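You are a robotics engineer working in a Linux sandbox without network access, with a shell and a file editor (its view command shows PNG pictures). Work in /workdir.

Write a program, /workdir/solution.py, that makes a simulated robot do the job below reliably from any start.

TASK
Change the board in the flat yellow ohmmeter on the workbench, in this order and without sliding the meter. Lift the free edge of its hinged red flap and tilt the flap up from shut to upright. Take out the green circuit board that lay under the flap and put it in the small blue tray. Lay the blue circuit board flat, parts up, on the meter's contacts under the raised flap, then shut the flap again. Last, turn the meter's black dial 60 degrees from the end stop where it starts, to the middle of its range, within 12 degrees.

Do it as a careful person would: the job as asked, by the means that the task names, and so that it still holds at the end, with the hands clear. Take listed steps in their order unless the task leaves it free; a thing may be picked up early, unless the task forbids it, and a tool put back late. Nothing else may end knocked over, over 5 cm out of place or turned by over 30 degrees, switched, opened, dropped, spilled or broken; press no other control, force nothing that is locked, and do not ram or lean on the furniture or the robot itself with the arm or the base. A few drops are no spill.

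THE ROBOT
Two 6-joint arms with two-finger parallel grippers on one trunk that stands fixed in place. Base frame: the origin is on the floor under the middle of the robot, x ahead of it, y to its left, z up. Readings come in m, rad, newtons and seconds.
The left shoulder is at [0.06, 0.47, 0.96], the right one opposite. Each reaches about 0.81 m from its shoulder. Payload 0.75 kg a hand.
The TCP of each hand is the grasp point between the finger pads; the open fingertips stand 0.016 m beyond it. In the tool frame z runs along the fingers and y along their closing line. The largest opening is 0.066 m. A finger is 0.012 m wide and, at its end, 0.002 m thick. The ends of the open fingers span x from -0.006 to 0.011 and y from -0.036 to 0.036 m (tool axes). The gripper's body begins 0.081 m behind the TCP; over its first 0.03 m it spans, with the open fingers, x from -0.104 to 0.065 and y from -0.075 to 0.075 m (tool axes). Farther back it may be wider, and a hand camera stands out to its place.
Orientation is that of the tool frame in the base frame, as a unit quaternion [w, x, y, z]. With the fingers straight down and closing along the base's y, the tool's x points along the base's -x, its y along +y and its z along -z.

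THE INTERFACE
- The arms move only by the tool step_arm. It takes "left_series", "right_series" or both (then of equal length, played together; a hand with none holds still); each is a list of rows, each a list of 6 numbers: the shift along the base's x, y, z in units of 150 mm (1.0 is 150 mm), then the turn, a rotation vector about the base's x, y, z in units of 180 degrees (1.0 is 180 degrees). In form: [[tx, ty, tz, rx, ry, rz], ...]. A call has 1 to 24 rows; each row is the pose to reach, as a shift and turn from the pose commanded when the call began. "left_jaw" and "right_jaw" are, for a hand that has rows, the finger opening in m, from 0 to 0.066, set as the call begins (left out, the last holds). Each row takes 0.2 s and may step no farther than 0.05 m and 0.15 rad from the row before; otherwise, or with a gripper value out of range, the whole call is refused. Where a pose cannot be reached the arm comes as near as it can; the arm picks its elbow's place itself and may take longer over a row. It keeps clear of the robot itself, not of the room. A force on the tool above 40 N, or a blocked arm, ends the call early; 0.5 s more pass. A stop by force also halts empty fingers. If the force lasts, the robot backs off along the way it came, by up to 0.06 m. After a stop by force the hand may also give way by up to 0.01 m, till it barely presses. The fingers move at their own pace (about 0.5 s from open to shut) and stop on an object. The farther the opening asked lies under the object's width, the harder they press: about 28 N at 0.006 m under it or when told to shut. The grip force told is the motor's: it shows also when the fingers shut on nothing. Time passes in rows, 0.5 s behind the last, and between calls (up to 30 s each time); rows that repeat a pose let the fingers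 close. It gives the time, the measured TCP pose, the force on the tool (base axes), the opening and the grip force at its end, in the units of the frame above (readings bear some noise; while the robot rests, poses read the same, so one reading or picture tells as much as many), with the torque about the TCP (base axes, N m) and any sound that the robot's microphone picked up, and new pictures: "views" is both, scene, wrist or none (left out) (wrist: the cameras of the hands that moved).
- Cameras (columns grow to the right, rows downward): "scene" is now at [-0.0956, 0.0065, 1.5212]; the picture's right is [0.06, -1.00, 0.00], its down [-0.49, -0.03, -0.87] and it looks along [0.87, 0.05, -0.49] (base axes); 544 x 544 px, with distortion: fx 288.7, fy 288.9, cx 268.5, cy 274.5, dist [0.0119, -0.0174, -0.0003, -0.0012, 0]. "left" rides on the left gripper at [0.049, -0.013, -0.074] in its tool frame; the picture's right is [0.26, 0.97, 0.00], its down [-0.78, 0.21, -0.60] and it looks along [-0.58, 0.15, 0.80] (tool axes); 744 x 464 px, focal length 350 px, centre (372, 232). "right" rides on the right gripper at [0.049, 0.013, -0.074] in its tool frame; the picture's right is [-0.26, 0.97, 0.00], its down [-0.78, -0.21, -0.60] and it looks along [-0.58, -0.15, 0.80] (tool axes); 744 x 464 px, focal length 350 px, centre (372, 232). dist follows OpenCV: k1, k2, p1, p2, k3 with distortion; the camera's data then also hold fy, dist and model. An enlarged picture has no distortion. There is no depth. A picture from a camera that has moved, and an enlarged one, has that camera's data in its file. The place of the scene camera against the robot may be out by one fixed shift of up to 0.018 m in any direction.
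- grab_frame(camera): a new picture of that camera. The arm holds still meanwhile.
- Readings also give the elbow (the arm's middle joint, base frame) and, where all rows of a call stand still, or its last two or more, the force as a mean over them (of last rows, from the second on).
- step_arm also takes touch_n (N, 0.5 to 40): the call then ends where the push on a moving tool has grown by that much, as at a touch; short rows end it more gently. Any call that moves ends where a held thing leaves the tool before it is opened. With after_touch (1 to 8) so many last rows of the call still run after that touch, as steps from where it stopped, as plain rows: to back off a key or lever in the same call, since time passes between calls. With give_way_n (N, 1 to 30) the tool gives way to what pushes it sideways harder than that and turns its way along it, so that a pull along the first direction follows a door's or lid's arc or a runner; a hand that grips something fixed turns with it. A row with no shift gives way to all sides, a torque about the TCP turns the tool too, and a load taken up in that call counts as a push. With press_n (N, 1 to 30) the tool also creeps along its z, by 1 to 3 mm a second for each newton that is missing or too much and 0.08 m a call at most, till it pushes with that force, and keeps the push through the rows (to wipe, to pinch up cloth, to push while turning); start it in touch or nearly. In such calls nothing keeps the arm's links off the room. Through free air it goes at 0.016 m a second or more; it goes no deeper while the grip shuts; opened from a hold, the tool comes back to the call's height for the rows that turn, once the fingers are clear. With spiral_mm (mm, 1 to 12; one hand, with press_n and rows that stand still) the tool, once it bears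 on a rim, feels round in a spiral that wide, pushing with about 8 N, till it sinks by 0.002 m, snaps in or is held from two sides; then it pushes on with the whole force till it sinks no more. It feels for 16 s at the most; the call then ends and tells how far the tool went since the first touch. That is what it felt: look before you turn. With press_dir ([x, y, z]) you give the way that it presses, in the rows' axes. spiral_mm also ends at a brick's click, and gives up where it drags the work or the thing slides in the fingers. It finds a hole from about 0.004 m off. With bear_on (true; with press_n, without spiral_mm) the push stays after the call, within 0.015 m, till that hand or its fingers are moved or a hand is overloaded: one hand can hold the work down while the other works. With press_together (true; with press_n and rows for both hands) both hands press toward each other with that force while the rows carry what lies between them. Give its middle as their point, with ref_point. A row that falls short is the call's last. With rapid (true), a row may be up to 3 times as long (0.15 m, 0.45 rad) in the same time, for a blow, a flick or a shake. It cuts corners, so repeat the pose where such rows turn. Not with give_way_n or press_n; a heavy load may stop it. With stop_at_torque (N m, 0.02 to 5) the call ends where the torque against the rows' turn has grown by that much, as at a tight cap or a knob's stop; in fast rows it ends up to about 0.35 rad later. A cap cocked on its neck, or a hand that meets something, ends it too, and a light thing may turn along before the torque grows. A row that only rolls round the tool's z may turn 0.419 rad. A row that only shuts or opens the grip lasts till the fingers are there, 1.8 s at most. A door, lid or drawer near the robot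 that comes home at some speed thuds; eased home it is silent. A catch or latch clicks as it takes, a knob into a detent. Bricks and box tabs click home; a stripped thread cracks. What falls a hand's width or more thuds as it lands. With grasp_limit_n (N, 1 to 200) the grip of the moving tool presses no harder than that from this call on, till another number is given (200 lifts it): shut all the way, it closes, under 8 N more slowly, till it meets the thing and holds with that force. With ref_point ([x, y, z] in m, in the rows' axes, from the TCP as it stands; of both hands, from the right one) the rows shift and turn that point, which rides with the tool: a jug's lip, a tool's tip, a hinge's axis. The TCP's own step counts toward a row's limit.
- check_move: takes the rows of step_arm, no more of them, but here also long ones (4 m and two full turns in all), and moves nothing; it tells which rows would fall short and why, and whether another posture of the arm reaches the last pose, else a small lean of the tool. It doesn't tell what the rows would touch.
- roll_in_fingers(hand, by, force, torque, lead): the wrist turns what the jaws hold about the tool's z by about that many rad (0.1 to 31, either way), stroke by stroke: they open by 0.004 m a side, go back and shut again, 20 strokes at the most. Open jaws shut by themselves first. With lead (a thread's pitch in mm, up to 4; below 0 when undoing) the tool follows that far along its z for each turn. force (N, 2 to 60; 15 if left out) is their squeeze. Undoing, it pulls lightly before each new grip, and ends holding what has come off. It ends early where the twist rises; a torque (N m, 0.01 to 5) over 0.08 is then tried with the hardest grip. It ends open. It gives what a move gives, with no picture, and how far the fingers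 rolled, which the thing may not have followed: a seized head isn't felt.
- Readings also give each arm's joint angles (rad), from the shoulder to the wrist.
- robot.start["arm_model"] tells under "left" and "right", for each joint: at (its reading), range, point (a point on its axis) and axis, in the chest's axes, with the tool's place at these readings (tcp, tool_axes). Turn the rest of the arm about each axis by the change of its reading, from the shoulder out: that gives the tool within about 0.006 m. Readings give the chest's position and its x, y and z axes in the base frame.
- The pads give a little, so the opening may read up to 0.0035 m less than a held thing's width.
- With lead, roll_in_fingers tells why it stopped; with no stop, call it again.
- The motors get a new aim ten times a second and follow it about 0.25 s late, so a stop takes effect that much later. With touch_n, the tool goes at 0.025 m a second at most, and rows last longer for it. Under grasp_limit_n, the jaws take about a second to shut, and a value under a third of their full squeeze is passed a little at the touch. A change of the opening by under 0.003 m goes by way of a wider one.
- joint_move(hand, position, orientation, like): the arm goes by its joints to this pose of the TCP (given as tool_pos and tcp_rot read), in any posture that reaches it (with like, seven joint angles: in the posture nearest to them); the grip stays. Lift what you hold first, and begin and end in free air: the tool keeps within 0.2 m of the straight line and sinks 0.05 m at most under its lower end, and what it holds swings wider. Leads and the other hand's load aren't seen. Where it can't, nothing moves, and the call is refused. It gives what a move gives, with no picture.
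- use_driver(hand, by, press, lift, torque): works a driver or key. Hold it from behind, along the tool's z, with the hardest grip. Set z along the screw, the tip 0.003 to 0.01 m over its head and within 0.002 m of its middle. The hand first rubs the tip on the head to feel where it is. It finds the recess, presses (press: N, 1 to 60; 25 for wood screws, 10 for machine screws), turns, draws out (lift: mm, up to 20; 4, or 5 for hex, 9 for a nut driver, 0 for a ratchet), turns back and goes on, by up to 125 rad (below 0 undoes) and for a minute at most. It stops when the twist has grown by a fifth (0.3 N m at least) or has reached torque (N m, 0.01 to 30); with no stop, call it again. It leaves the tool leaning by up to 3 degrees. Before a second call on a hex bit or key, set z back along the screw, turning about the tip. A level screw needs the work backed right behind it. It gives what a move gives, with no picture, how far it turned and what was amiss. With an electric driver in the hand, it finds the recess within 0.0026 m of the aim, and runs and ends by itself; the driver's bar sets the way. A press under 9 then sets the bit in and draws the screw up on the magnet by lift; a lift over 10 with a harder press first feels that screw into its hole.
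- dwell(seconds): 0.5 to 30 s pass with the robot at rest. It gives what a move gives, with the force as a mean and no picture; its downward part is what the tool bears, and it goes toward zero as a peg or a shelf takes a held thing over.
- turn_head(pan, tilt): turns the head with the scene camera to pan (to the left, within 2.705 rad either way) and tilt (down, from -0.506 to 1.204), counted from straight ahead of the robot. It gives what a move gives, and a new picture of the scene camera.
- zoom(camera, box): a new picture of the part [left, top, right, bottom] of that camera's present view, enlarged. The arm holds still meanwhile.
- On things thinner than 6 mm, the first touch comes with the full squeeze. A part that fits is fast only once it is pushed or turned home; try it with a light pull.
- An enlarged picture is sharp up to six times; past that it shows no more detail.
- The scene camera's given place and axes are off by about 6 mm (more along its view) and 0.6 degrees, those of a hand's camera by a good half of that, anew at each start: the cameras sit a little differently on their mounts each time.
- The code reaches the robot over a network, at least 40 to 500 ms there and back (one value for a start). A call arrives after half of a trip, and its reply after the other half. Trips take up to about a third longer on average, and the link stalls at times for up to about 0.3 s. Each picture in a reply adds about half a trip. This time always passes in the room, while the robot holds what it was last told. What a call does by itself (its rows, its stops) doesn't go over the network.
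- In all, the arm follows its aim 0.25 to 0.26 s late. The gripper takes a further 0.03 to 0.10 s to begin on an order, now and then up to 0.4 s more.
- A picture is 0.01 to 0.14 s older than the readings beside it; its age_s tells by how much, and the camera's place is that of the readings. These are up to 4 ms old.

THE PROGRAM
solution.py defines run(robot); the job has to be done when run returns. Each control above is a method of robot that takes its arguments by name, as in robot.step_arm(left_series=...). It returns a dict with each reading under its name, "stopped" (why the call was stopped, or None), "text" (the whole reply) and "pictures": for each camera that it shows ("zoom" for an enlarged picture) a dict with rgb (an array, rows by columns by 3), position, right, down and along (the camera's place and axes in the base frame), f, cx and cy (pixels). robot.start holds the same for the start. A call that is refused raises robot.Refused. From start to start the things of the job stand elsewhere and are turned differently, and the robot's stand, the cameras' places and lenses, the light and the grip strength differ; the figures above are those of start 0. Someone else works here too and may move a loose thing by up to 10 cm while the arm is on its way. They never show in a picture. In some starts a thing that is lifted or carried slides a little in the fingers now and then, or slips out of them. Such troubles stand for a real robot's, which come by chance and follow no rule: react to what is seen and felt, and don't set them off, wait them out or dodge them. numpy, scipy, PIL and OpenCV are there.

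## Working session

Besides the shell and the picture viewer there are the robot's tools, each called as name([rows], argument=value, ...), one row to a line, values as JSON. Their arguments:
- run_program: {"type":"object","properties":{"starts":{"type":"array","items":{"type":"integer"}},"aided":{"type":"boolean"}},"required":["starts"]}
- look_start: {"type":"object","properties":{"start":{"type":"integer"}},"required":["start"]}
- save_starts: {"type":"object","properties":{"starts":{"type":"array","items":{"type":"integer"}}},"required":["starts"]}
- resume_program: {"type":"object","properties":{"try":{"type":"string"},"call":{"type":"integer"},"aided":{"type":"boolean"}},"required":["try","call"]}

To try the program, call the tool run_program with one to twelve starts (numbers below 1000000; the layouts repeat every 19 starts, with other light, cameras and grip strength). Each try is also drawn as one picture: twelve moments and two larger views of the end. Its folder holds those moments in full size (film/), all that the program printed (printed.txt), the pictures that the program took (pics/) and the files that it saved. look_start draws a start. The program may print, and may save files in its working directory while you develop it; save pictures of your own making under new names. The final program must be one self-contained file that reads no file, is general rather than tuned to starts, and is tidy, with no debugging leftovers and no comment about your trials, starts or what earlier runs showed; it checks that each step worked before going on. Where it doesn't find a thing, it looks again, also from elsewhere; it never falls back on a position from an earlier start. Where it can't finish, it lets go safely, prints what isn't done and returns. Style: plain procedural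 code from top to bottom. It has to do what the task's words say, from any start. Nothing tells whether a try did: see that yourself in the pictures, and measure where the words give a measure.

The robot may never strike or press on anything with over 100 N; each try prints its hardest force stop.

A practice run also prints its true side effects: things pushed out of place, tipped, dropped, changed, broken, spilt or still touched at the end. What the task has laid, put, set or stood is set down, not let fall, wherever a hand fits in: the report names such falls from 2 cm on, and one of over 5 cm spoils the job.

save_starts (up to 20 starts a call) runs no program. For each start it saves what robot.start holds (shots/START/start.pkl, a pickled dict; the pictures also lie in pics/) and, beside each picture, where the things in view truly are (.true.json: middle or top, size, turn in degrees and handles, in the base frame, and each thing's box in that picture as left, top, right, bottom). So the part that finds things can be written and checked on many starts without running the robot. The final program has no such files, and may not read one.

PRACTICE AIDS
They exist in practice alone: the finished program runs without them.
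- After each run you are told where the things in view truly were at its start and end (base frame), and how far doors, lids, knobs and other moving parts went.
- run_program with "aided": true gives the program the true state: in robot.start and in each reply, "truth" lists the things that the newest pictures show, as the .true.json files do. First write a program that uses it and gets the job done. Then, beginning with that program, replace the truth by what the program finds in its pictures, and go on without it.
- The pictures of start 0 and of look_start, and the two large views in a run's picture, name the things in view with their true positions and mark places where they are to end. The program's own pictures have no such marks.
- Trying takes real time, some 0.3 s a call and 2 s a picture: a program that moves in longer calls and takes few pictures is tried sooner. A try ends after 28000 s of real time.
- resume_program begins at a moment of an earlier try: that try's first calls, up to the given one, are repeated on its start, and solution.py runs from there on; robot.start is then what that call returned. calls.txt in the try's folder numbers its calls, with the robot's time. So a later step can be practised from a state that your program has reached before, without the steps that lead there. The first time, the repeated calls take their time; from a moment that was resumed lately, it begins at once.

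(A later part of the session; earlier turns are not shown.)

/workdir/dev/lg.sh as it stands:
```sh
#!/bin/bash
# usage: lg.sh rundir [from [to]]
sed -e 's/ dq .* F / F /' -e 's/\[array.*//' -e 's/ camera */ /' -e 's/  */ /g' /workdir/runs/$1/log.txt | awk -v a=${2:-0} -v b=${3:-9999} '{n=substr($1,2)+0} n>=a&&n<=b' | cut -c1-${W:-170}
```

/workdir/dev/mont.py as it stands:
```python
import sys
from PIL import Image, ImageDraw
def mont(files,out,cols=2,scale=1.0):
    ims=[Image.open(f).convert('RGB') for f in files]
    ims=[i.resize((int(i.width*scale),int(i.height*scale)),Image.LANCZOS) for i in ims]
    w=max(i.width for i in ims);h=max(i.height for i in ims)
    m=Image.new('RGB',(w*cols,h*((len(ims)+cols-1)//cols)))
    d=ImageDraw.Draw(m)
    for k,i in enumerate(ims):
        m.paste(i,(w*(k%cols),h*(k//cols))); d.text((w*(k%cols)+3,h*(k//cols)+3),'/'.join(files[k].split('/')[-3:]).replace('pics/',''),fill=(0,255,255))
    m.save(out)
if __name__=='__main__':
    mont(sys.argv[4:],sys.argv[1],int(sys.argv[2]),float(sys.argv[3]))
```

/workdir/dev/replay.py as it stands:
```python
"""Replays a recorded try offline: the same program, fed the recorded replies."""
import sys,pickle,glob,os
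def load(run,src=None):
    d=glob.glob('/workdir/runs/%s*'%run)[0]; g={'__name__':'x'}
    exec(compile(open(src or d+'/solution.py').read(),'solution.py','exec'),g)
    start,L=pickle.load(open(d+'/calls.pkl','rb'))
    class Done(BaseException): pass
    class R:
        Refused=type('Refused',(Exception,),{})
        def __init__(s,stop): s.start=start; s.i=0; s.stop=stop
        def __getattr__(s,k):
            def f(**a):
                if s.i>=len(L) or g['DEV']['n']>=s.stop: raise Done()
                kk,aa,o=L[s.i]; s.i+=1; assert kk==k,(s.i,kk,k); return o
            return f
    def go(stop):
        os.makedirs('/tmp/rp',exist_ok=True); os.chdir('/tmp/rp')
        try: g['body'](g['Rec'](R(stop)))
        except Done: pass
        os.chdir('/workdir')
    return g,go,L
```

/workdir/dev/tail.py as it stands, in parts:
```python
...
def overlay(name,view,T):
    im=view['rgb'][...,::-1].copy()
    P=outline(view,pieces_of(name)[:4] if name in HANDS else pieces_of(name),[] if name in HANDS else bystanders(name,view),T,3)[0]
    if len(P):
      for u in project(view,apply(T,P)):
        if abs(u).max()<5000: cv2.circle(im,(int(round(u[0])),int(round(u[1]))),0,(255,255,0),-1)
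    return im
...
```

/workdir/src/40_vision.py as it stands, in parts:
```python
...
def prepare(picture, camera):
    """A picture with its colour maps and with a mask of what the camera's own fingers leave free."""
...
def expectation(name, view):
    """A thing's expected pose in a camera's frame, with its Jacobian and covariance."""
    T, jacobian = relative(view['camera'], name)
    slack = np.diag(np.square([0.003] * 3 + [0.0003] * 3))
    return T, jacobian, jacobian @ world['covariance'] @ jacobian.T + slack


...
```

View /tmp/m.png

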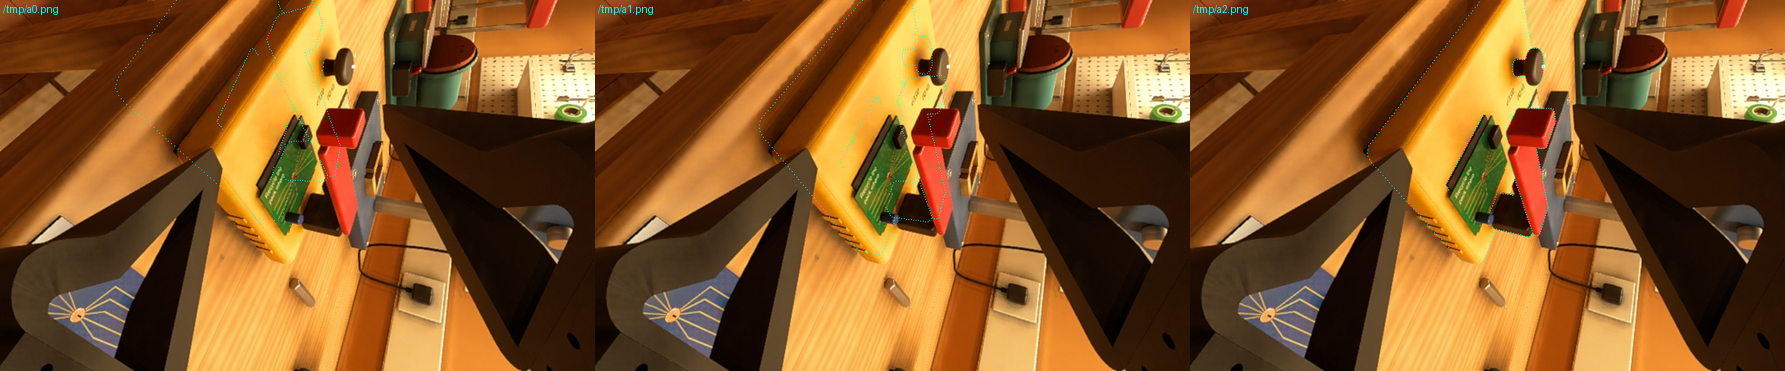

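```bash
cd /workdir; cat src/80_boards.py src/85_dial.py src/90_run.py
```

```text
# ---------------------------------------------------------------- the boards
# A board is taken by its capacitor, which can be gripped from any side. Where that arm cannot reach the goal,
# the other hand takes it over by its edges. A grip is a tool pose in the board's frame.

GOAL = {'green': 'tray', 'blue': 'meter'}
TILTS = rad(np.arange(25, 62, 4))
IN_HAND = (0.04, 0.04, 0.06, 0.0015, 0.0015, 0.0015)
GRIP_POINT = np.array([6, 0, 13]) * MM
LAID = (0.01, 0.01, 0.08, 0.003, 0.003, 0.0007)


def capacitor_grip(azimuth, tilt):
    axes = pointing(azimuth, tilt)
    return pose(axes, CAPACITOR + 0.002 * UP - axes @ FINGER_CORNER)


def edge_grip(azimuth, tilt):
    axes = pointing(azimuth, tilt)
    return pose(axes, np.array([-0.016 * np.cos(azimuth), 0, -0.0035]) - axes @ FINGER_CORNER)


def loose_opening(grip):
    """The opening at which a grip just lets go."""
    by_capacitor = norm(apply(grip, FINGER_CORNER) - CAPACITOR) < 0.014
    return 0.022 if by_capacitor else 0.056


def tilt_cost(tilt):
    return ((tilt - rad(33)) / rad(18)) ** 2


def resting_places(name):
    """The poses that a board may be let go in, each with a cost for being askew, off centre or not quite down."""
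    support = locate(GOAL[name])
    if name == 'blue':
        return [(0, support @ pose(rot_z(yaw), PAD)) for yaw in rad([-90, 90])]
    return [(3 * wrap(yaw, np.pi / 2) ** 2 + 50 * abs(shift) + 300 * lift,
             support @ pose(rot_z(yaw), TRAY_FLOOR) @ pose(position=(shift, 0, lift)))
            for yaw, shift, lift in itertools.product(rad(np.arange(0, 360, 7.5)), (-0.006, 0, 0.006), (0, 0.004, 0.008))]


def parking_places(name):
    """Poses on the pad for changing the grip on a board, each with a cost for the turn that is then left to do."""
    period = np.pi if name == 'blue' else 2 * np.pi
    return [(4 * abs(wrap(yaw + np.pi / 2, period)), locate('meter') @ pose(rot_z(yaw), PAD - (0.01, 0, 0)))
            for yaw in rad(np.arange(0, 360, 10))]


def plan_laying(name, hand, grip, places):
    """The best of these places to let go of a board in this grip, as (cost, pose)."""
    boxes = obstacles(skip=(name, 'bench', 'pad'))
    under = max(0, -apply(grip, FINGER_CORNER)[2]) * UP

    def further(board):
        T = board @ grip
        cost = strain(hand, T, backed_off(T, 0.05), shifted(T, 0.04 * UP))
        if cost == np.inf:
            return cost
        room = min(hand_gap(T, loose_opening(grip), boxes), gap(apply(board, BOARD_POINTS + 0.004 * UP), boxes))
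        return cost + room_cost(room, 0.006, 0.002) + clutter_cost(T)

    wrists = np.array([board for _, board in places]) @ backed_off(grip, HAND_LENGTH)[:, 3]
    near = norm(wrists[:, :3] - SHOULDER[hand], axis=1) < WRIST_REACH + 0.01
    places = [(cost, shifted(board, under)) for cost, board in itertools.compress(places, near)]
    return cheapest([(cost, functools.partial(further, board), board) for cost, board in places])


def edge_grips(name, hand):
    """The edge grips in which a hand can take a board to its goal, with their costs."""
    places = resting_places(name)
    grips = [(tilt_cost(tilt), edge_grip(azimuth, tilt)) for azimuth in (0, np.pi) for tilt in TILTS]
    grips = [(cost + plan_laying(name, hand, grip, places)[0], grip) for cost, grip in grips]
    return [(cost, grip) for cost, grip in grips if cost < np.inf]


def plan_meeting(name, giver, grip, taker_grips):
    """Where to hold a board for the other hand, low over the bench, as (cost, (board pose, the taker's grip))."""
    taker = other_hand(giver)
    taker_grips = [(cost + room_cost(gap_between_hands(taken, WIDE_OPEN, grip, loose_opening(grip)), 0.022, 0.008), taken)
                   for cost, taken in taker_grips]
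    taker_grips = sorted((entry for entry in taker_grips if entry[0] < np.inf), key=lambda entry: entry[0])[:2]
    boxes = obstacles(skip=(name,))
    meter = locate('meter')

    def further(board, taken):
        room = gap(apply(board, BOARD_POINTS), boxes)
        room = min(room, hand_gap(board @ grip, 0.022, boxes)) if room > 0.01 else room
        room = min(room, hand_gap(board @ taken, WIDE_OPEN, boxes)) if room > 0.01 else room
        return room_cost(room, 0.018, 0.01)

    options = []
    for back, side, lean, heading in itertools.product(
            (-0.03, -0.01), np.arange(-0.06, 0.22, 0.02), rad([0, 12, 24]), rad([40, 50, 60, 70] if taker_grips else [])):
        yaw = heading * (1 if giver == 'right' else -1) - bearing(grip[:3, 2])
        board = pose(rot_y(-lean) @ rot_z(yaw), apply(meter, (back, side, 0.07)))
        giver_cost = strain(giver, board @ grip, backed_off(board @ grip, 0.05))
        for cost, taken in taker_grips if giver_cost < np.inf else []:
            cost += giver_cost + strain(taker, board @ taken, backed_off(board @ taken, 0.06)) - 20 * back + 2 * lean
            for rise in (-0.03, -0.015, 0, 0.015):
                raised = shifted(board, rise * UP)
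                options.append((cost + 30 * rise + 1, functools.partial(further, raised, taken), (raised, taken)))
    return cheapest(options, 8)


def plan_pick(name, board, onward):
    """The best way to take a board from this pose, as (cost, (hand, grip)); onward gives the cost of what follows."""
    boxes = obstacles(skip=(name, 'bench', 'pad'))

    def further(hand, grip):
        T = board @ grip
        cost = room_cost(hand_gap(T, loose_opening(grip), boxes), 0.006, 0.002) + clutter_cost(T)
        return cost + onward(hand, grip) if cost < np.inf else cost

    options = []
    for hand, azimuth, tilt in itertools.product(HANDS, rad(np.arange(0, 360, 5)), TILTS):
        grip = capacitor_grip(azimuth, tilt)
        T = board @ grip
        cost = strain(hand, T, backed_off(T, 0.05), shifted(T, 0.03 * UP)) + tilt_cost(tilt)
        options.append((cost, functools.partial(further, hand, grip), (hand, grip)))
    return cheapest(options)


def plan_route(name, board):
    """The pick that brings a board from this pose to its goal: at one go, else by both hands, else by way of the pad."""
    places = resting_places(name)
    plan = plan_pick(name, board, lambda hand, grip: plan_laying(name, hand, grip, places)[0])
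    if plan[1] is None:
        grips = {hand: edge_grips(name, other_hand(hand)) for hand in HANDS}
        plan = plan_pick(name, board, lambda hand, grip: plan_meeting(name, hand, grip, grips[hand])[0])
    if plan[1] is None:
        places = parking_places(name)
        plan = plan_pick(name, board, lambda hand, grip: plan_laying(name, hand, grip, places)[0])
    return plan


def take(hand, name, grip):
    attach(name, hand, locate(name), IN_HAND)
    world['level'] = grip[2, :3]
    world['lost'].discard(name)


def turned_in_hand(board, turn):
    return pose(position=GRIP_POINT) @ small_pose(np.r_[turn, 0, 0, 0]) @ pose(position=-GRIP_POINT) @ board


def grip_of(name):
    """The tool's pose on a held board. A sag does not count, since the board rights itself as it is set down."""
    board = world['pose'][name]
    axis = np.cross(board[:3, 2], world['level'])
    return inv(turned_in_hand(board, axis / (norm(axis) + 1e-9) * np.arctan2(norm(axis), board[:3, 2] @ world['level'])))


def holds(hand, name):
    """Whether the board is still between the fingers. How it sits there is measured anew."""
    view = hand_view(hand)
    if opening_mm(hand) < 3:
        return False
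    loosen(name, IN_HAND)
    sight('meter', view)
    share, lesson = match(name, view)
    if share < GOOD_FIT:
        board = inv(grip_of(name))
        guesses = [locate(hand) @ turned_in_hand(turned_in_hand(board, yaw * world['level']), (0, sag, 0))
                   for yaw in rad(np.arange(-30, 31, 10)) for sag in rad(np.arange(-48, 49, 8))]
        if discover(name, view, hand, guesses, 1.5 * np.array(IN_HAND), max(FAIR_FIT, share + 0.1)):
            return True
    if share >= FAIR_FIT:
        correct(*lesson)
    else:
        sight(name, scene_view(locate(name)[:3, 3]), GOOD_FIT)
    return True


def sits_firm(hand, name):
    before = world['pose'][name]
    return holds(hand, name) and norm(pose_step(inv(before) @ world['pose'][name])[:3]) < rad(6)


def make_room(hand, place):
    if norm(locate(hand)[:3, 3] - place) < 0.2:
        withdraw(hand)


def pick(name, hand, grip):
    world['lost'].add(name)
    withdraw(other_hand(hand))
    travel(hand, backed_off(locate(name) @ grip, 0.05))
    if not look(hand, name):
        return
    glide(hand, backed_off(locate(name) @ grip, 0.015), opening=loose_opening(grip))
    if look(hand, name):
        close_in(hand, locate(name) @ grip, backed_off(locate(name) @ grip, 0.015))
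        if 0.003 < set_opening(hand, 0) < 0.01:
            take(hand, name, grip)
            glide(hand, shifted(locate(hand), 0.012 * UP), stride=0.004)
            return
        set_opening(hand, loose_opening(grip))
    glide(hand, backed_off(locate(hand), 0.05))


def hand_over(name, giver, board, taken):
    taker = other_hand(giver)
    make_room(taker, board[:3, 3])
    carry(giver, board @ inv(world['pose'][name]))
    if not sits_firm(giver, name):
        return
    travel(taker, backed_off(locate(name) @ taken, 0.06))
    if not sits_firm(giver, name) or not look(taker, name):
        return
    glide(taker, backed_off(locate(name) @ taken, 0.025), stride=0.008)
    if look(taker, name):
        close_in(taker, locate(name) @ taken, backed_off(locate(name) @ taken, 0.025))
        if 0.044 < set_opening(taker, 0) < 0.054:
            take(taker, name, taken)
            set_opening(giver, 0.022)
            glide(giver, backed_off(locate(giver), 0.06), stride=0.008)
            return
        set_opening(taker, WIDE_OPEN)
    glide(taker, backed_off(locate(taker), 0.05))


def lay(name, hand, board, support):
    """Set the held board down at this pose on its support, let go and back away."""
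    local = inv(locate(support)) @ board
    floor = (TRAY_FLOOR if support == 'tray' else PAD)[2]
    sag = -apply(grip_of(name) @ world['pose'][name], BOARD_POINTS)[:, 2].min()
    hover = sag + (0.042 - local[2, 3] if support == 'tray' else 0.02)

    def target(height):
        return shifted(locate(support) @ local @ grip_of(name), height * UP)

    make_room(other_hand(hand), board[:3, 3])
    carry(hand, target(hover))
    if not sits_firm(hand, name):
        return
    if not look(hand, support):
        world['lost'].add(support)
        return
    glide(hand, target(hover - 0.005), target(0.007), stride=0.005)
    glide(hand, target(0), stride=0.003, free=False)
    set_opening(hand, loose_opening(grip_of(name)))
    attach(name, support, shifted(locate(support) @ local, (floor - local[2, 3]) * UP), LAID)
    world['lost'] |= {support, name}
    glide(hand, backed_off(locate(hand), 0.05), stride=0.008)
    if look(hand, support, name):
        world['lost'] -= {support, name}


def in_place(name, slack=1.0):
    board = inv(locate(GOAL[name])) @ locate(name)
    if name == 'green':
        return (np.abs(apply(board, SHAPES[name][0]['points'])) < (0.055, 0.05, 0.02)).all()
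    centred = (np.abs(board[:3, 3] - PAD) < slack * np.array([0.005, 0.005, 0.003])).all()
    return centred and abs(board[0, 0]) < slack * 0.14 and board[2, 2] > 0.995


def advance(name):
    """Do what comes next for a board that is not yet in place."""
    hand = world['parent'][name]
    trace('state', name, hand)
    if hand not in HANDS:
        plan = plan_route(name, locate(name))[1]
        if plan is None:
            raise RuntimeError(f'the {NOUN[name]} is out of reach')
        pick(name, *plan)
    elif not holds(hand, name):
        get_clear(hand)
    elif (board := plan_laying(name, hand, grip_of(name), resting_places(name))[1]) is not None:
        lay(name, hand, board, GOAL[name])
    elif (meeting := plan_meeting(name, hand, inv(world['pose'][name]), edge_grips(name, other_hand(hand)))[1]) is not None:
        hand_over(name, hand, *meeting)
    elif (board := plan_laying(name, hand, grip_of(name), parking_places(name))[1]) is not None:
        lay(name, hand, board, 'meter')
    else:
        raise RuntimeError(f'the {NOUN[name]} has no way on')


def move_board(name):
    for turn in range(24):
        attempt(find_lost)
        if not world['lost'] and world['parent'][name] not in HANDS and in_place(name, 1 + turn / 24):
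            return
        attempt(advance, name)
    raise RuntimeError(f'the {NOUN[name]} does not get into place')


# ---------------------------------------------------------------- the dial
# Its mark sweeps from 60 degrees left of the meter's x axis to 60 degrees right of it.

DIAL_MIDDLE = 0.0
KNOB_OPENING = 0.044


def knob_pose(azimuth, tilt):
    axes = pointing(azimuth, tilt)
    return locate('meter') @ pose(axes, KNOB - axes @ [0.0034, 0, 0.007])


def plan_stroke(turn):
    """A grip on the knob for as much of this turn as one stroke can do: (hand, azimuth, tilt, the stroke's turn)."""
    boxes = obstacles(skip=('knob', 'stem', 'body', 'display'))
    options = []
    for hand, azimuth, tilt, strokes in itertools.product(HANDS, rad(np.arange(-180, 180, 5)), TILTS, (1, 2, 3)):
        arc = [knob_pose(azimuth + share * turn / strokes, tilt) for share in np.linspace(0, 1, 4)]
        poses = arc + [backed_off(arc[0], 0.05), backed_off(arc[-1], 0.05)]
        options.append((strain(hand, *poses) + tilt_cost(tilt) / 2 + 2 * strokes, lambda poses=poses: room_cost(
            min(hand_gap(T, KNOB_OPENING, boxes) for T in poses), 0.014, 0.005), (hand, azimuth, tilt, turn / strokes)))
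    plan = cheapest(options)[1]
    if plan is None:
        raise RuntimeError('the dial is out of reach')
    return plan


def stroke_dial(turn):
    hand, azimuth, tilt, turn = plan_stroke(turn)
    withdraw(other_hand(hand))
    travel(hand, backed_off(knob_pose(azimuth, tilt), 0.05))
    if not look(hand, 'meter'):
        return
    glide(hand, backed_off(knob_pose(azimuth, tilt), 0.02), opening=KNOB_OPENING)
    if not look(hand, 'meter'):
        return
    close_in(hand, knob_pose(azimuth, tilt), backed_off(knob_pose(azimuth, tilt), 0.02), 0.002)
    if 0.022 < set_opening(hand, 0) < 0.032:
        arc = azimuth + np.linspace(0, turn, int(abs(turn) / rad(3)) + 2)[1:]
        glide(hand, *[knob_pose(angle, tilt) for angle in arc], stride=0.015, free=False)
    set_opening(hand, KNOB_OPENING)
    glide(hand, backed_off(locate(hand), 0.05), stride=0.01)


def set_dial(goal):
    for strokes in range(7):
        turn = wrap(goal - measure('dial', dial_angle_in))
        if abs(turn) < rad(6.5 if strokes < 4 else 9):
            return
        if strokes < 6:
            attempt(stroke_dial, turn)
    raise RuntimeError(f'the dial stays {abs(np.degrees(turn)):.0f} degrees off')


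# ---------------------------------------------------------------- the job

def survey():
    start = world['reply']
    face(start['head pan, tilt'][0], 0.75)
    for hand in HANDS:
        jump(hand, readings_for(hand, rest_pose(hand)))
    find('meter')
    to_meter = locate('meter')[:3, 3] - locate('head')[:3, 3]
    face(bearing(to_meter), np.arctan2(-to_meter[2], norm(to_meter[:2])))
    attach('green', 'meter', locate('meter') @ pose(rot_z(-np.pi / 2), PAD), (0.004, 0.004, 0.05, 0.003, 0.003, 0.0003))
    find('tray')
    find('blue')


def check_all():
    """Draw both hands back and look the finished work over."""
    for hand in HANDS:
        attempt(withdraw, hand)
    if measure_flap() > rad(4):
        raise RuntimeError('the flap is not shut')
    if abs(wrap(measure('dial', dial_angle_in) - DIAL_MIDDLE)) > rad(10):
        raise RuntimeError('the dial is off the middle')
    for name in ('tray',) + BOARDS:
        loosen(name, NUDGED)
        if not sight(name, scene_view(locate(name)[:3, 3])):
            find(name)
        if name in BOARDS and not in_place(name, 2):
            raise RuntimeError(f'the {NOUN[name]} is out of its place')


def let_go(hand):
    """Set down what a hand still holds where it is, and draw the hand back."""
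    name = load_of(hand)
    if name is not None and opening_mm(hand) >= 3:
        height = locate(name)[2, 3] - locate('bench')[2, 3] - support_level(locate(name)[:3, 3])
        glide(hand, shifted(locate(hand), -height * UP), stride=0.004, free=False)
        attach(name, 'bench', locate(name), LEANING)
    if name is not None or opening_mm(hand) < 60:
        get_clear(hand)
    withdraw(hand)


def run(robot):
    steps = [('find the things', survey),
             ('raise the flap', lambda: set_flap(UPRIGHT, rad(7))),
             ('put the green board in the tray', lambda: move_board('green')),
             ('lay the blue board on the contacts', lambda: move_board('blue')),
             ('shut the flap', lambda: set_flap(0.0, rad(2.5))),
             ('turn the dial', lambda: set_dial(DIAL_MIDDLE)),
             ('confirm the result', check_all)]
    begin(robot)
    for number, (_, step) in enumerate(steps):
        try:
            step()
            trace('done', number)
        except (RuntimeError, InterruptedError, robot.Refused) as trouble:
            print(f"Stopped: {trouble}. Not done: {', '.join(words for words, _ in steps[number:])}.")
            break
    else:
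        print('The board is changed and the dial is set.')
        return
    for hand in HANDS:
        try:
            attempt(let_go, hand)
        except (RuntimeError, robot.Refused) as trouble:
            print(f'The {hand} hand could not be drawn back: {trouble}.')
```

```bash
cd /workdir; cat src/50_motion.py; W=150 dev/lg.sh 015_start64 25
```

```text
# ---------------------------------------------------------------- reach and clearance

MACHINE_ZONES = ((0.135, 0.05), (0.155, 0.1), (0.185, 1.0))


def other_hand(hand):
    return HANDS[1 - HANDS.index(hand)]


def strain(hand, *poses):
    """How awkward the worst of these tool poses is for an arm; inf if one is out of its reach."""
    worst = 0.0
    for T in poses:
        T = shifted(T, -world['pose'][hand + ' base'][:3, 3])
        reach = norm(wrist_offset(hand, T))
        q = joints_for(hand, T) if reach < WRIST_REACH else None
        if q is None or (q < JOINT_LOW).any() or (q > JOINT_HIGH).any():
            return np.inf
        overreach = max(0, (reach - world['easy reach'][hand]) / 0.007)
        worst = max(worst, max(0, (reach - 0.57) / 0.02) ** 2 + overreach ** 2 + max(0, (0.45 - q[4]) / 0.2) ** 2)
    return worst


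def obstacles(skip=()):
    """The bench and the things on it as boxes, but for the named things and pieces."""
    boxes = [(inv(locate('bench')), np.array([-9, -9, -1.0]), np.array([9, 9, 0.0]))] if 'bench' not in skip else []
    for name in THINGS:
        if name in skip or not known(name):
            continue
        T = locate(name)
        groups = [(T, TRAY_WALLS if name == 'tray' else SHAPES[name])]
        if name == 'meter':
            groups.append((T @ flap_pose(world['flap']), FLAP_SHAPE))
        boxes += [(inv(frame), piece['points'].min(0), piece['points'].max(0))
                  for frame, pieces in groups for piece in pieces if piece['name'] not in skip]
    return boxes


def machine_zones():
    """Boxes round the machines at the back of the bench, from their distances behind the meter and their heights."""
    if not known('meter'):
        return []
    return [(inv(locate('meter')), np.array([back, -9, -1]), np.array([9, 9, top])) for back, top in MACHINE_ZONES]


def gap(points, boxes):
    """The least distance from points in the base frame to the boxes; below zero inside one."""
    least = np.inf
    for back, low, high in boxes:
        local = back[:3, :3] @ points.T + back[:3, 3:]
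        outside = np.maximum(low[:, None] - local, local - high[:, None])
        distance = norm(np.maximum(outside, 0), axis=0) + np.minimum(np.maximum.reduce(outside), 0)
        least = min(least, distance.min())
    return least


def hand_gap(T, opening, boxes):
    return gap(apply(T, hand_points(round(opening / MM))), boxes)


def clutter_cost(T):
    """A cost for a hand's body coming low over the small things on the bench, or in among the machines."""
    body = np.vstack([piece['points'] for piece in hand_shape(0)[4:]])
    height = apply(inv(locate('bench')) @ T, body)[:, 2].min()
    return 2 * room_cost(height, 0.02, 0.008) + 40 * max(0, 0.01 - hand_gap(T, 0.022, machine_zones()))


def gap_between_hands(T, opening, other_T, other_opening):
    points = apply(inv(other_T) @ T, hand_points(round(opening / MM)))
    return min((piece['planes'][:, :3] @ points.T + piece['planes'][:, 3:]).max(0).min()
               for piece in hand_shape(round(other_opening / MM)))


def room_cost(room, wanted, least):
    """No cost with the wanted room, a growing one with less, and inf under the least."""
    return np.inf if room < least else 3 * max(0, (wanted - room) / (wanted - least)) ** 2


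def cheapest(options, enough=40):
    """The best of (quick cost, function for a further cost, choice), as (cost, choice); (inf, None) if there is none."""
    best = (np.inf, None)
    for cost, further, choice in sorted(options, key=lambda option: option[0]):
        if cost >= best[0] or enough == 0:
            break
        cost += further()
        enough -= cost < np.inf
        if cost < best[0]:
            best = (cost, choice)
    return best


# ---------------------------------------------------------------- moving the arms

def load_of(hand):
    return next((name for name in BOARDS if known(name) and world['parent'][name] == hand), None)


def readings_for(hand, T):
    return joints_for(hand, inv(locate(hand + ' base')) @ T) - world['joint error'][hand]


def lag(hand, q):
    """How far each joint's command has to lead its reading, while the angle falls and while it rises."""
    radius = norm(wrist_offset(hand, tool_pose(hand, q))[:2])
    falling = [-0.003, -0.0135 - 0.068 * radius, -0.016, -0.008, -0.008, -0.008]
    rising = [0.003, -0.004, 0.001, 0.008, 0.005, 0.008]
    return np.sort(np.array([falling, rising]) + world['lag'][hand], axis=0)


def jump(hand, q):
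    """Go to these joint readings by the robot's own joint move, which also fixes the commanded pose anew."""
    command = q + lag(hand, q).mean(0)
    T = tool_pose(hand, command)
    x, y, z, w = Rotation.from_matrix(T[:3, :3]).as_quat().tolist()
    note(world['robot'].joint_move(hand=hand, position=T[:3, 3].tolist(), orientation=[w, x, y, z],
                                   like=np.insert(command * JOINT_SIGN[hand], 2, 0).tolist()))
    world['command'][hand] = command


def play(hand, commands, opening=None, **options):
    """Send joint commands as rows. Raises InterruptedError if the arm is stopped or falls short."""
    rows = []
    for a, b in zip([world['command'][hand]] + commands, commands):
        step = pose_step(inv(tool_pose(hand, a)) @ tool_pose(hand, b))
        count = int(max(norm(step[3:]) / 0.045, norm(step[:3]) / 0.135)) + 1
        rows += [a + (b - a) * i / count for i in range(1, count + 1)]
    if opening is not None:
        options[hand + '_jaw'] = opening
    for first in range(0, len(rows), 24):
        origin = tool_pose(hand, world['command'][hand])
        targets = [tool_pose(hand, q) for q in rows[first:first + 24]]
        options[hand + '_series'] = [
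            np.r_[(T[:3, 3] - origin[:3, 3]) / 0.15, pose_step(T @ inv(origin))[:3] / np.pi].tolist() for T in targets]
        reply = note(world['robot'].step_arm(**options))
        world['command'][hand] = rows[first:first + 24][-1]
        if reply['stopped'] or 'out of reach' in reply['text']:
            trace('stop', hand, reply)
            if 'force' in reply['text'].split('\n')[0] and norm(wrist_offset(hand, locate(hand))) > 0.57:
                world['easy reach'][hand] -= 0.007
            jump(hand, joint_readings(hand))
            raise InterruptedError(hand)


def follow(hand, path, opening=None, free=True):
    """Lead an arm through joint readings, allowing for the friction of its joints. Free moves teach that friction."""
    q = joint_readings(hand)
    lead = world['command'][hand] - q
    commands = []
    for target in path:
        falling, rising = lag(hand, target)
        lead = np.clip(lead + (rising - falling) * (target - q) / 0.002, falling, rising)
        commands.append(target + lead)
        q = target
    play(hand, commands + commands[-1:], opening)
    if free:
        miss = np.clip(q - joint_readings(hand), -0.01, 0.01)
        world['lag'][hand] = np.clip(world['lag'][hand] + np.array([lead == falling, lead == rising]) * miss, -0.02, 0.02)
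    trace('move', hand, q)


def glide(hand, *poses, stride=0.012, opening=None, free=True):
    """Move the tool along straight legs through these true poses, one stride in each row."""
    path = between([locate(hand), *poses], stride, 4 * stride)
    follow(hand, [readings_for(hand, T) for T in path], opening, free)


def close_in(hand, T, start, tolerance=0.0028):
    """Glide to a pose. Friction spoils small corrections, so after a miss go back to the start and come again."""
    for attempt in range(3):
        if attempt:
            glide(hand, start)
        glide(hand, T, stride=0.005)
        if norm(locate(hand)[:3, 3] - T[:3, 3]) < tolerance:
            return


def set_opening(hand, opening):
    """Move only the fingers, and give the opening that they come to."""
    play(hand, [world['command'][hand]] * 4, opening)
    return world['reply'][hand + '_opening']


def swing_path(hand, poses):
    """Joint readings along legs that are straight in the joints."""
    marks = [joint_readings(hand)] + [readings_for(hand, T) for T in poses]
    path = []
    for a, b in zip(marks, marks[1:]):
        distance = norm(tool_pose(hand, a)[:3, 3] - tool_pose(hand, b)[:3, 3])
        count = int(max(distance / 0.028, np.abs(b - a).max() / 0.1)) + 1
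        path += [a + (b - a) * i / count for i in range(1, count + 1)]
    return path


def travel(hand, goal, opening=WIDE_OPEN):
    """Take an empty hand to a pose in free air, by the shortest way that keeps clear."""
    start = locate(hand)
    boxes, zones, other = obstacles(), machine_zones(), other_hand(hand)
    other_pose = locate(other)

    def room(T):
        between_hands = gap_between_hands(T, opening, other_pose, opening_mm(other) * MM)
        return np.array([min(hand_gap(T, opening, boxes), between_hands), hand_gap(T, opening, zones)])

    def drawn_in(T, rise, pull):
        outward = np.r_[wrist_offset(hand, T)[:2], 0]
        return shifted(T, rise * UP - pull * outward / norm(outward))

    wanted = np.minimum(0.025, np.minimum(room(start), room(goal)) - 0.003)
    best = (np.inf, None)
    detours = sorted(itertools.product((0.03, 0.06, 0.1, 0.15, 0.2), (0.02, 0.06, 0.1, 0.16)), key=sum)
    for rise, pull in [(0, 0)] + detours:
        stations = [T for T in (drawn_in(start, rise, pull), drawn_in(goal, rise, pull)) if strain(hand, T) < np.inf]
        path = swing_path(hand, stations * (rise > 0) + [goal])
        base = locate(hand + ' base')
        least = np.min([room(base @ tool_pose(hand, q + world['joint error'][hand])) for q in path], axis=0)
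        if least[0] >= min(wanted[0], 0.003):
            best = min(best, ((wanted - least).max(), path), key=lambda entry: entry[0])
        if best[0] <= 0:
            break
    if best[1] is None:
        raise RuntimeError(f'the {hand} hand finds no clear way')
    world['lag'][hand] *= 0.5
    follow(hand, best[1], opening)


def plan_carry(hand, start, goal):
    """The stations on a held board's way between two tool poses: as low as the things allow, if need be round them."""
    points = np.vstack([hand_points(opening_mm(hand)), apply(world['pose'][load_of(hand)], BOARD_POINTS)])
    boxes = obstacles(skip=(load_of(hand),))
    back = locate('meter')[:3, 0]

    def room(*poses):
        return min(gap(apply(T, points), boxes) for T in [poses[0]] + between(poses, 0.008, 0.1))

    def further(stations):
        cost = strain(hand, *between([start, *stations], 0.012, 0.1)[1:])
        if cost == np.inf or any(room(end, station) < min(0.005, room(end) - 0.002)
                                 for end, station in ((start, stations[0]), (goal, stations[-1]))):
            return np.inf
        return cost / 4 + room_cost(room(*stations), 0.016, 0.004)

    options = []
    for rise, pull in itertools.product((0, 0.008, 0.016, 0.03, 0.05), (0, 0.015, 0.03, 0.05)):
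        height = max(start[2, 3], goal[2, 3]) + rise
        first, last = [shifted(T, (height - T[2, 3]) * UP - pull * back) for T in (start, goal)]
        behind = (first[:3, 3] - last[:3, 3]) @ back
        ways = [(0, [first, last])]
        if abs(behind) > 0.03:
            corner = (first if behind > 0 else last)[:3, 3] - abs(behind) * back
            ways += [(0.3, [first, pose((first @ small_pose(share * pose_step(inv(first) @ last)))[:3, :3], corner), last])
                     for share in (0, 0.5, 1)]
        options += [(40 * rise + 30 * pull + cost, functools.partial(further, way), way) for cost, way in ways]
    return cheapest(options)[1]


def carry(hand, goal):
    stations = plan_carry(hand, locate(hand), goal)
    if stations is None:
        raise RuntimeError(f'the {hand} hand finds no clear way for the board')
    glide(hand, *stations, goal, stride=0.015)


def rest_pose(hand):
    """Folded near its shoulder, out of the head's view of the work."""
    outward = 1 if hand == 'left' else -1
    facing = bearing(locate('head')[:3, 2])
    waist = facing + 0.15 * outward if outward * facing < 0.5 else facing - 1.3 * outward
    return tool_pose(hand, np.array([np.clip(waist, -0.6, 0.6), -0.55, 1.9, 0, 1.6, 0]))


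def withdraw(hand):
    """Get a hand out of the way: to its rest or, with a board in it, some way up over the bench."""
    T = locate(hand)
    if load_of(hand) is not None:
        rise = locate('bench')[2, 3] + 0.13 - T[2, 3]
        if rise > 0.02 and strain(hand, shifted(T, rise * UP)) < np.inf:
            glide(hand, shifted(T, rise * UP))
    elif norm(T[:3, 3] - rest_pose(hand)[:3, 3]) > 0.05:
        travel(hand, rest_pose(hand))


def get_clear(hand, ways_tried=0):
    """After a stop: lift a held board a little, or let go and draw the fingers back, or else in or up."""
    T, name = locate(hand), load_of(hand)
    if name is not None and opening_mm(hand) >= 3:
        ways = [0.01 * UP, -0.015 * T[:3, 2], np.zeros(3)]
    else:
        if name is not None:
            world['lost'].add(name)
            attach(name, 'bench', locate(name), LEANING)
        set_opening(hand, min(WIDE_OPEN, opening_mm(hand) * MM + 0.012))
        outward = np.r_[wrist_offset(hand, T)[:2], 0]
        ways = [-0.04 * T[:3, 2], -0.04 * outward / norm(outward), 0.03 * UP]
    glide(hand, shifted(T, ways[ways_tried]), stride=0.008)


def attempt(action, *arguments):
    """Do an action. If an arm is stopped in it, get that arm clear; the caller then sees how things stand."""
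    for ways_tried in range(4):
        try:
            return action(*arguments)
        except InterruptedError as stop:
            action, arguments = get_clear, (stop.args[0], ways_tried)
    raise RuntimeError(f'the {arguments[0]} arm is stuck')


[25] move right at [ 632.4 -114.2 963.8] miss [-1.3 0.9 -1.5] F [20.9, 10.1, -4.5] open 0.04
[26] sight meter scene share 0.80 surprise 0.7 [ 1.5 -1.6 0.2 -0.4 -0. 0.4]
[26] flap share 0.85 angle 91.5
[26] meter@bench [609 -2 804] y0 t0 tray@bench [588 202 804] y90 t0 green@meter [609 -52 838] y-90 t0 blue@bench [ 580 -172 804] y-176 t0
[26] SNAP step1
[26] state green meter
[28] move right at [ 607.7 -115.2 893.5] miss [ 0.4 0.2 -0.7] F [-18.8, -10.1, 2.3] open 0.066
[29] sight right right share 0.66 surprise 0.5 [-1.3 -0.6 1.2 0. -0. 0. ]
[29] sight meter right share 0.82 surprise 1.1 [-6.6 16. -0.6 -1.5 -4.1 -4. ]
[29] sight green right share 0.01 surprise 0.4 [ 0.1 -0.1 4.2 1.8 0. -0.1]
[30] sight green scene share 0.05 surprise 3.0 [-0. 0.1 9.6 12.6 0. 0. ]
[31] sight green scene share 0.79 surprise 1.4 [ -6.7 -43.1 -1.9 0. 0.1 0.1]
[31] state green bench
[32] move right at [ 280.4 -503. 1119.9] miss [-1.9 -0.3 3.4] F [9.2, 0.6, 6.4] open 0.066
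[33] move left at [574.5 12.1 889.8] miss [-0.2 -0.4 -2.3] F [-17.3, 12.3, 4.0] open 0.066
[34] sight left left share 0.79 surprise 1.2 [ 1.2 -2.1 -2.3 1.1 -2.4 1.3]
[34] sight meter left share 0.90 surprise 1.8 [ 46.4 -55.8 -47.6 -1.5 3.2 -6.2]
[34] sight green left share 0.70 surprise 0.9 [ -1.9 -11.2 -17.7 0.2 -0.3 -0.1]
[35] move left at [588.4 -6.8 866.2] miss [ 0.2 1.1 -1.4] F [-21.8, 16.0, 3.2] open 0.0215
[36] sight meter left share 0.76 surprise 1.2 [-1.7 2.7 4.6 -0.8 0.4 -0.1]
[36] sight green left share 0.65 surprise 1.0 [ 2.7 7.5 9.9 -0.1 1.2 -0.3]
[37] move left at [593.6 -18.3 859.2] miss [-2.2 -1. 0.8] F [-14.4, 10.6, 4.2] open 0.0215
[39] move left at [595.1 -19.1 869.7] miss [ 0.9 -0.4 -0.8] F [4.8, -4.2, -7.3] open 0.0062
[39] state green left
[40] sight meter left share 0.42 surprise 1.0 [-1.8 2.3 -0.2 -0.5 -0.3 -0.9]
[40] sight green left share 0.63 surprise 1.8 [-34.1 20.3 1.7 2.1 -2.8 0.3]
[42] move left at [606.2 211.6 866.2] miss [-0. -0.1 -1.4] F [3.5, -4.6, 5.0] open 0.0062
[43] sight meter left share 0.00 surprise 0.0 [0. 0. 0. 0. 0. 0.]
[43] sight green left share 0.21 surprise 1.6 [ -1.7 -14.5 -48. -1.5 1.5 0.1]
[43] sight green left share 0.77 surprise 1.0 [ 19.2 -35.1 -18.6 -0.4 0.1 -1.6]
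[43] state green left
[44] sight meter left share 0.00 surprise 0.0 [0. 0. 0. 0. 0. 0.]
[44] sight green left share 0.75 surprise 0.1 [ 2.6 1. -1.8 -0. 0. 0. ]
[45] move left at [607.1 212.3 879.6] miss [ 0.2 0.1 -0.4] F [-15.7, 13.2, 1.3] open 0.0062
[46] sight meter left share 0.00 surprise 0.0 [0. 0. 0. 0. 0. 0.]
[46] sight green left share 0.77 surprise 0.2 [ 3.8 -4. -1. -0. 0.1 -0.2]
[47] sight meter left share 0.00 surprise 0.0 [0. 0. 0. 0. 0. 0.]
[47] sight tray left share 0.00 surprise 0.0 [0. 0. 0. 0. 0. 0.]
[48] sight tray scene share 0.26 surprise 0.9 [ 0.3 -0.5 21.4 1.4 -0.9 -0. ]
[49] sight tray scene share 0.73 surprise 3.8 [ 2.1 0.1 -353.9 -3.1 -21.1 -0.2]
[49] state green left
[50] sight meter left share 0.00 surprise 0.0 [0. 0. 0. 0. 0. 0.]
[50] sight green left share 0.78 surprise 0.1 [ 0.2 1.5 1.9 0. -0. 0. ]
[51] move left at [605.5 212. 831.6] miss [-0.6 -0.7 1.2] F [1.0, -2.1, 6.2] open 0.0062
[53] move left at [576.6 198.3 858.5] miss [-2.2 0.3 0.5] F [16.5, -13.0, -6.5] open 0.0183
[54] move left at [ 280.8 502.6 1119. ] miss [-1.2 -1.8 2.4] F [10.6, 0.2, 6.8] open 0.0656
```

```bash
cd /workdir; r=runs/015_start64; ls $r | tr '\n' ' '; W=150 dev/lg.sh 015_start64 0 12; python3 dev/mont.py /tmp/m.png 4 0.62 $r/o009_tray_s.jpg $r/o030_green_s.jpg $r/o031_green_s.jpg $r/o029_green_r.jpg $r/o047_tray_l.jpg $r/o048_tray_s.jpg $r/o049_tray_s.jpg $r/o050_green_l.jpg
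```

```text
calls.pkl calls.txt film film.png log.txt o005_meter_s.jpg o008_meter_s.jpg o011_tray_s.jpg o012_tray_s.jpg o014_blue_s.jpg o015_meter_s.jpg o017_meter_r.jpg o019_meter_r.jpg o026_meter_s.jpg o029_green_r.jpg o029_meter_r.jpg o030_green_s.jpg o031_green_s.jpg o034_green_l.jpg o034_meter_l.jpg o036_green_l.jpg o036_meter_l.jpg o040_green_l.jpg o040_meter_l.jpg o043_green_l.jpg o043_meter_l.jpg o044_green_l.jpg o044_meter_l.jpg o046_green_l.jpg o046_meter_l.jpg o047_meter_l.jpg o047_tray_l.jpg o048_tray_s.jpg o049_tray_s.jpg o050_green_l.jpg o050_meter_l.jpg pics printed.txt snap_step0.pkl snap_step1.pkl solution.py [5] sight meter scene share 0.56 surprise 3.0 [ 9.2 -5.8 -338.3 10.3 -0.9 7.1]
[8] sight meter scene share 0.86 surprise 1.0 [ 7.2 -5.8 -3.1 12.6 0.7 7.4]
[11] sight tray scene share 0.56 surprise 1.9 [ 0.9 0.7 -29.9 -2.4 22.4 -1.2]
[12] sight tray scene share 0.74 surprise 1.7 [ -1.1 1.6 175.9 -0.7 -1.1 -3.6]Traceback (most recent call last):
  File "/workdir/dev/mont.py", line 13, in <module>
    mont(sys.argv[4:],sys.argv[1],int(sys.argv[2]),float(sys.argv[3]))
    ~~~~^^^^^^^^^^^^^^^^^^^^^^^^^^^^^^^^^^^^^^^^^^^^^^^^^^^^^^^^^^^^^^
  File "/workdir/dev/mont.py", line 4, in mont
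    ims=[Image.open(f).convert('RGB') for f in files]
         ~~~~~~~~~~^^^
    fp = builtins.open(filename, "rb")
FileNotFoundError: [Errno 2] No such file or directory: 'runs/015_start64/o009_tray_s.jpg'
```

View /tmp/m.png

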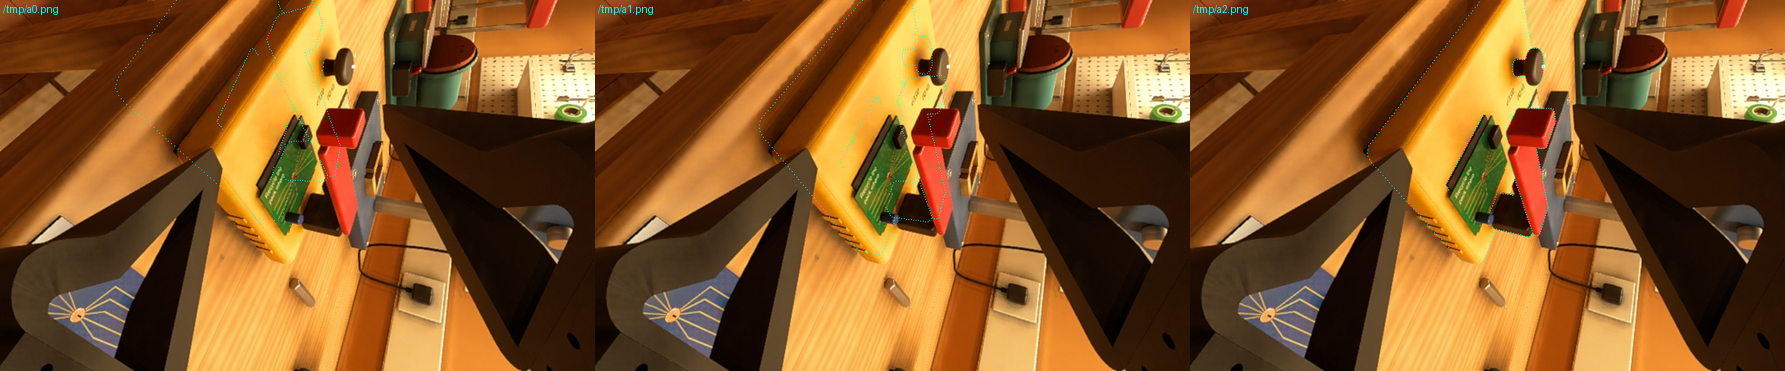

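```bash
cd /workdir; r=runs/015_start64; python3 dev/mont.py /tmp/m.png 4 0.62 $r/o012_tray_s.jpg $r/o026_meter_s.jpg $r/o031_green_s.jpg $r/o029_green_r.jpg $r/o047_tray_l.jpg $r/o048_tray_s.jpg $r/o049_tray_s.jpg $r/o015_meter_s.jpg
```

```text
(no output)
```

View /tmp/m.png

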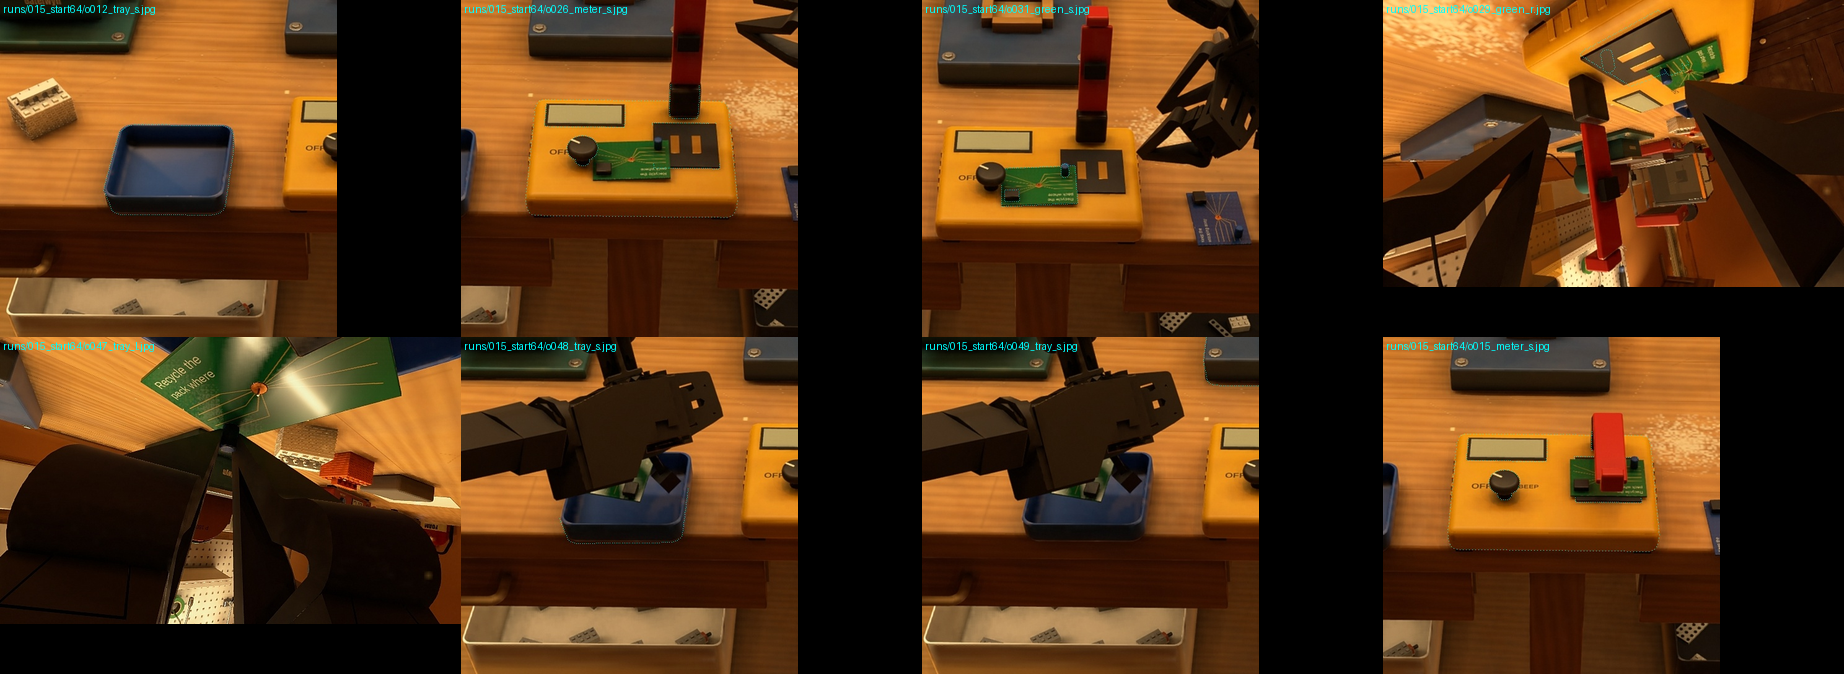

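```bash
cd /workdir; cat > dev/d64.py <<'EOF'
import sys; sys.path.insert(0,'/workdir/dev')
from replay import load
import numpy as np, cv2, time
g,go,L=load('015_start64'); go(47)
globals().update({k:v for k,v in g.items() if not k.startswith('__')})
pic=L[47][2]['pictures']['zoom']
view=prepare(pic,'scene')
T,J,prior=expectation('tray',view)
print('sd',np.sqrt(np.diag(prior))*1000)
im=overlay('tray',view,T)
m=lambda k: np.repeat((view['maps'][k]*255).astype(np.uint8)[...,None],3,2)
o=np.hstack([im,m('blue'),m('dark')])[150:400]
cv2.imwrite('/tmp/a0.png',o)
EOF
python3 dev/d64.py
```

```text
sd [ 6.   5.4 30.9  3.1  3.3  1.1]
```

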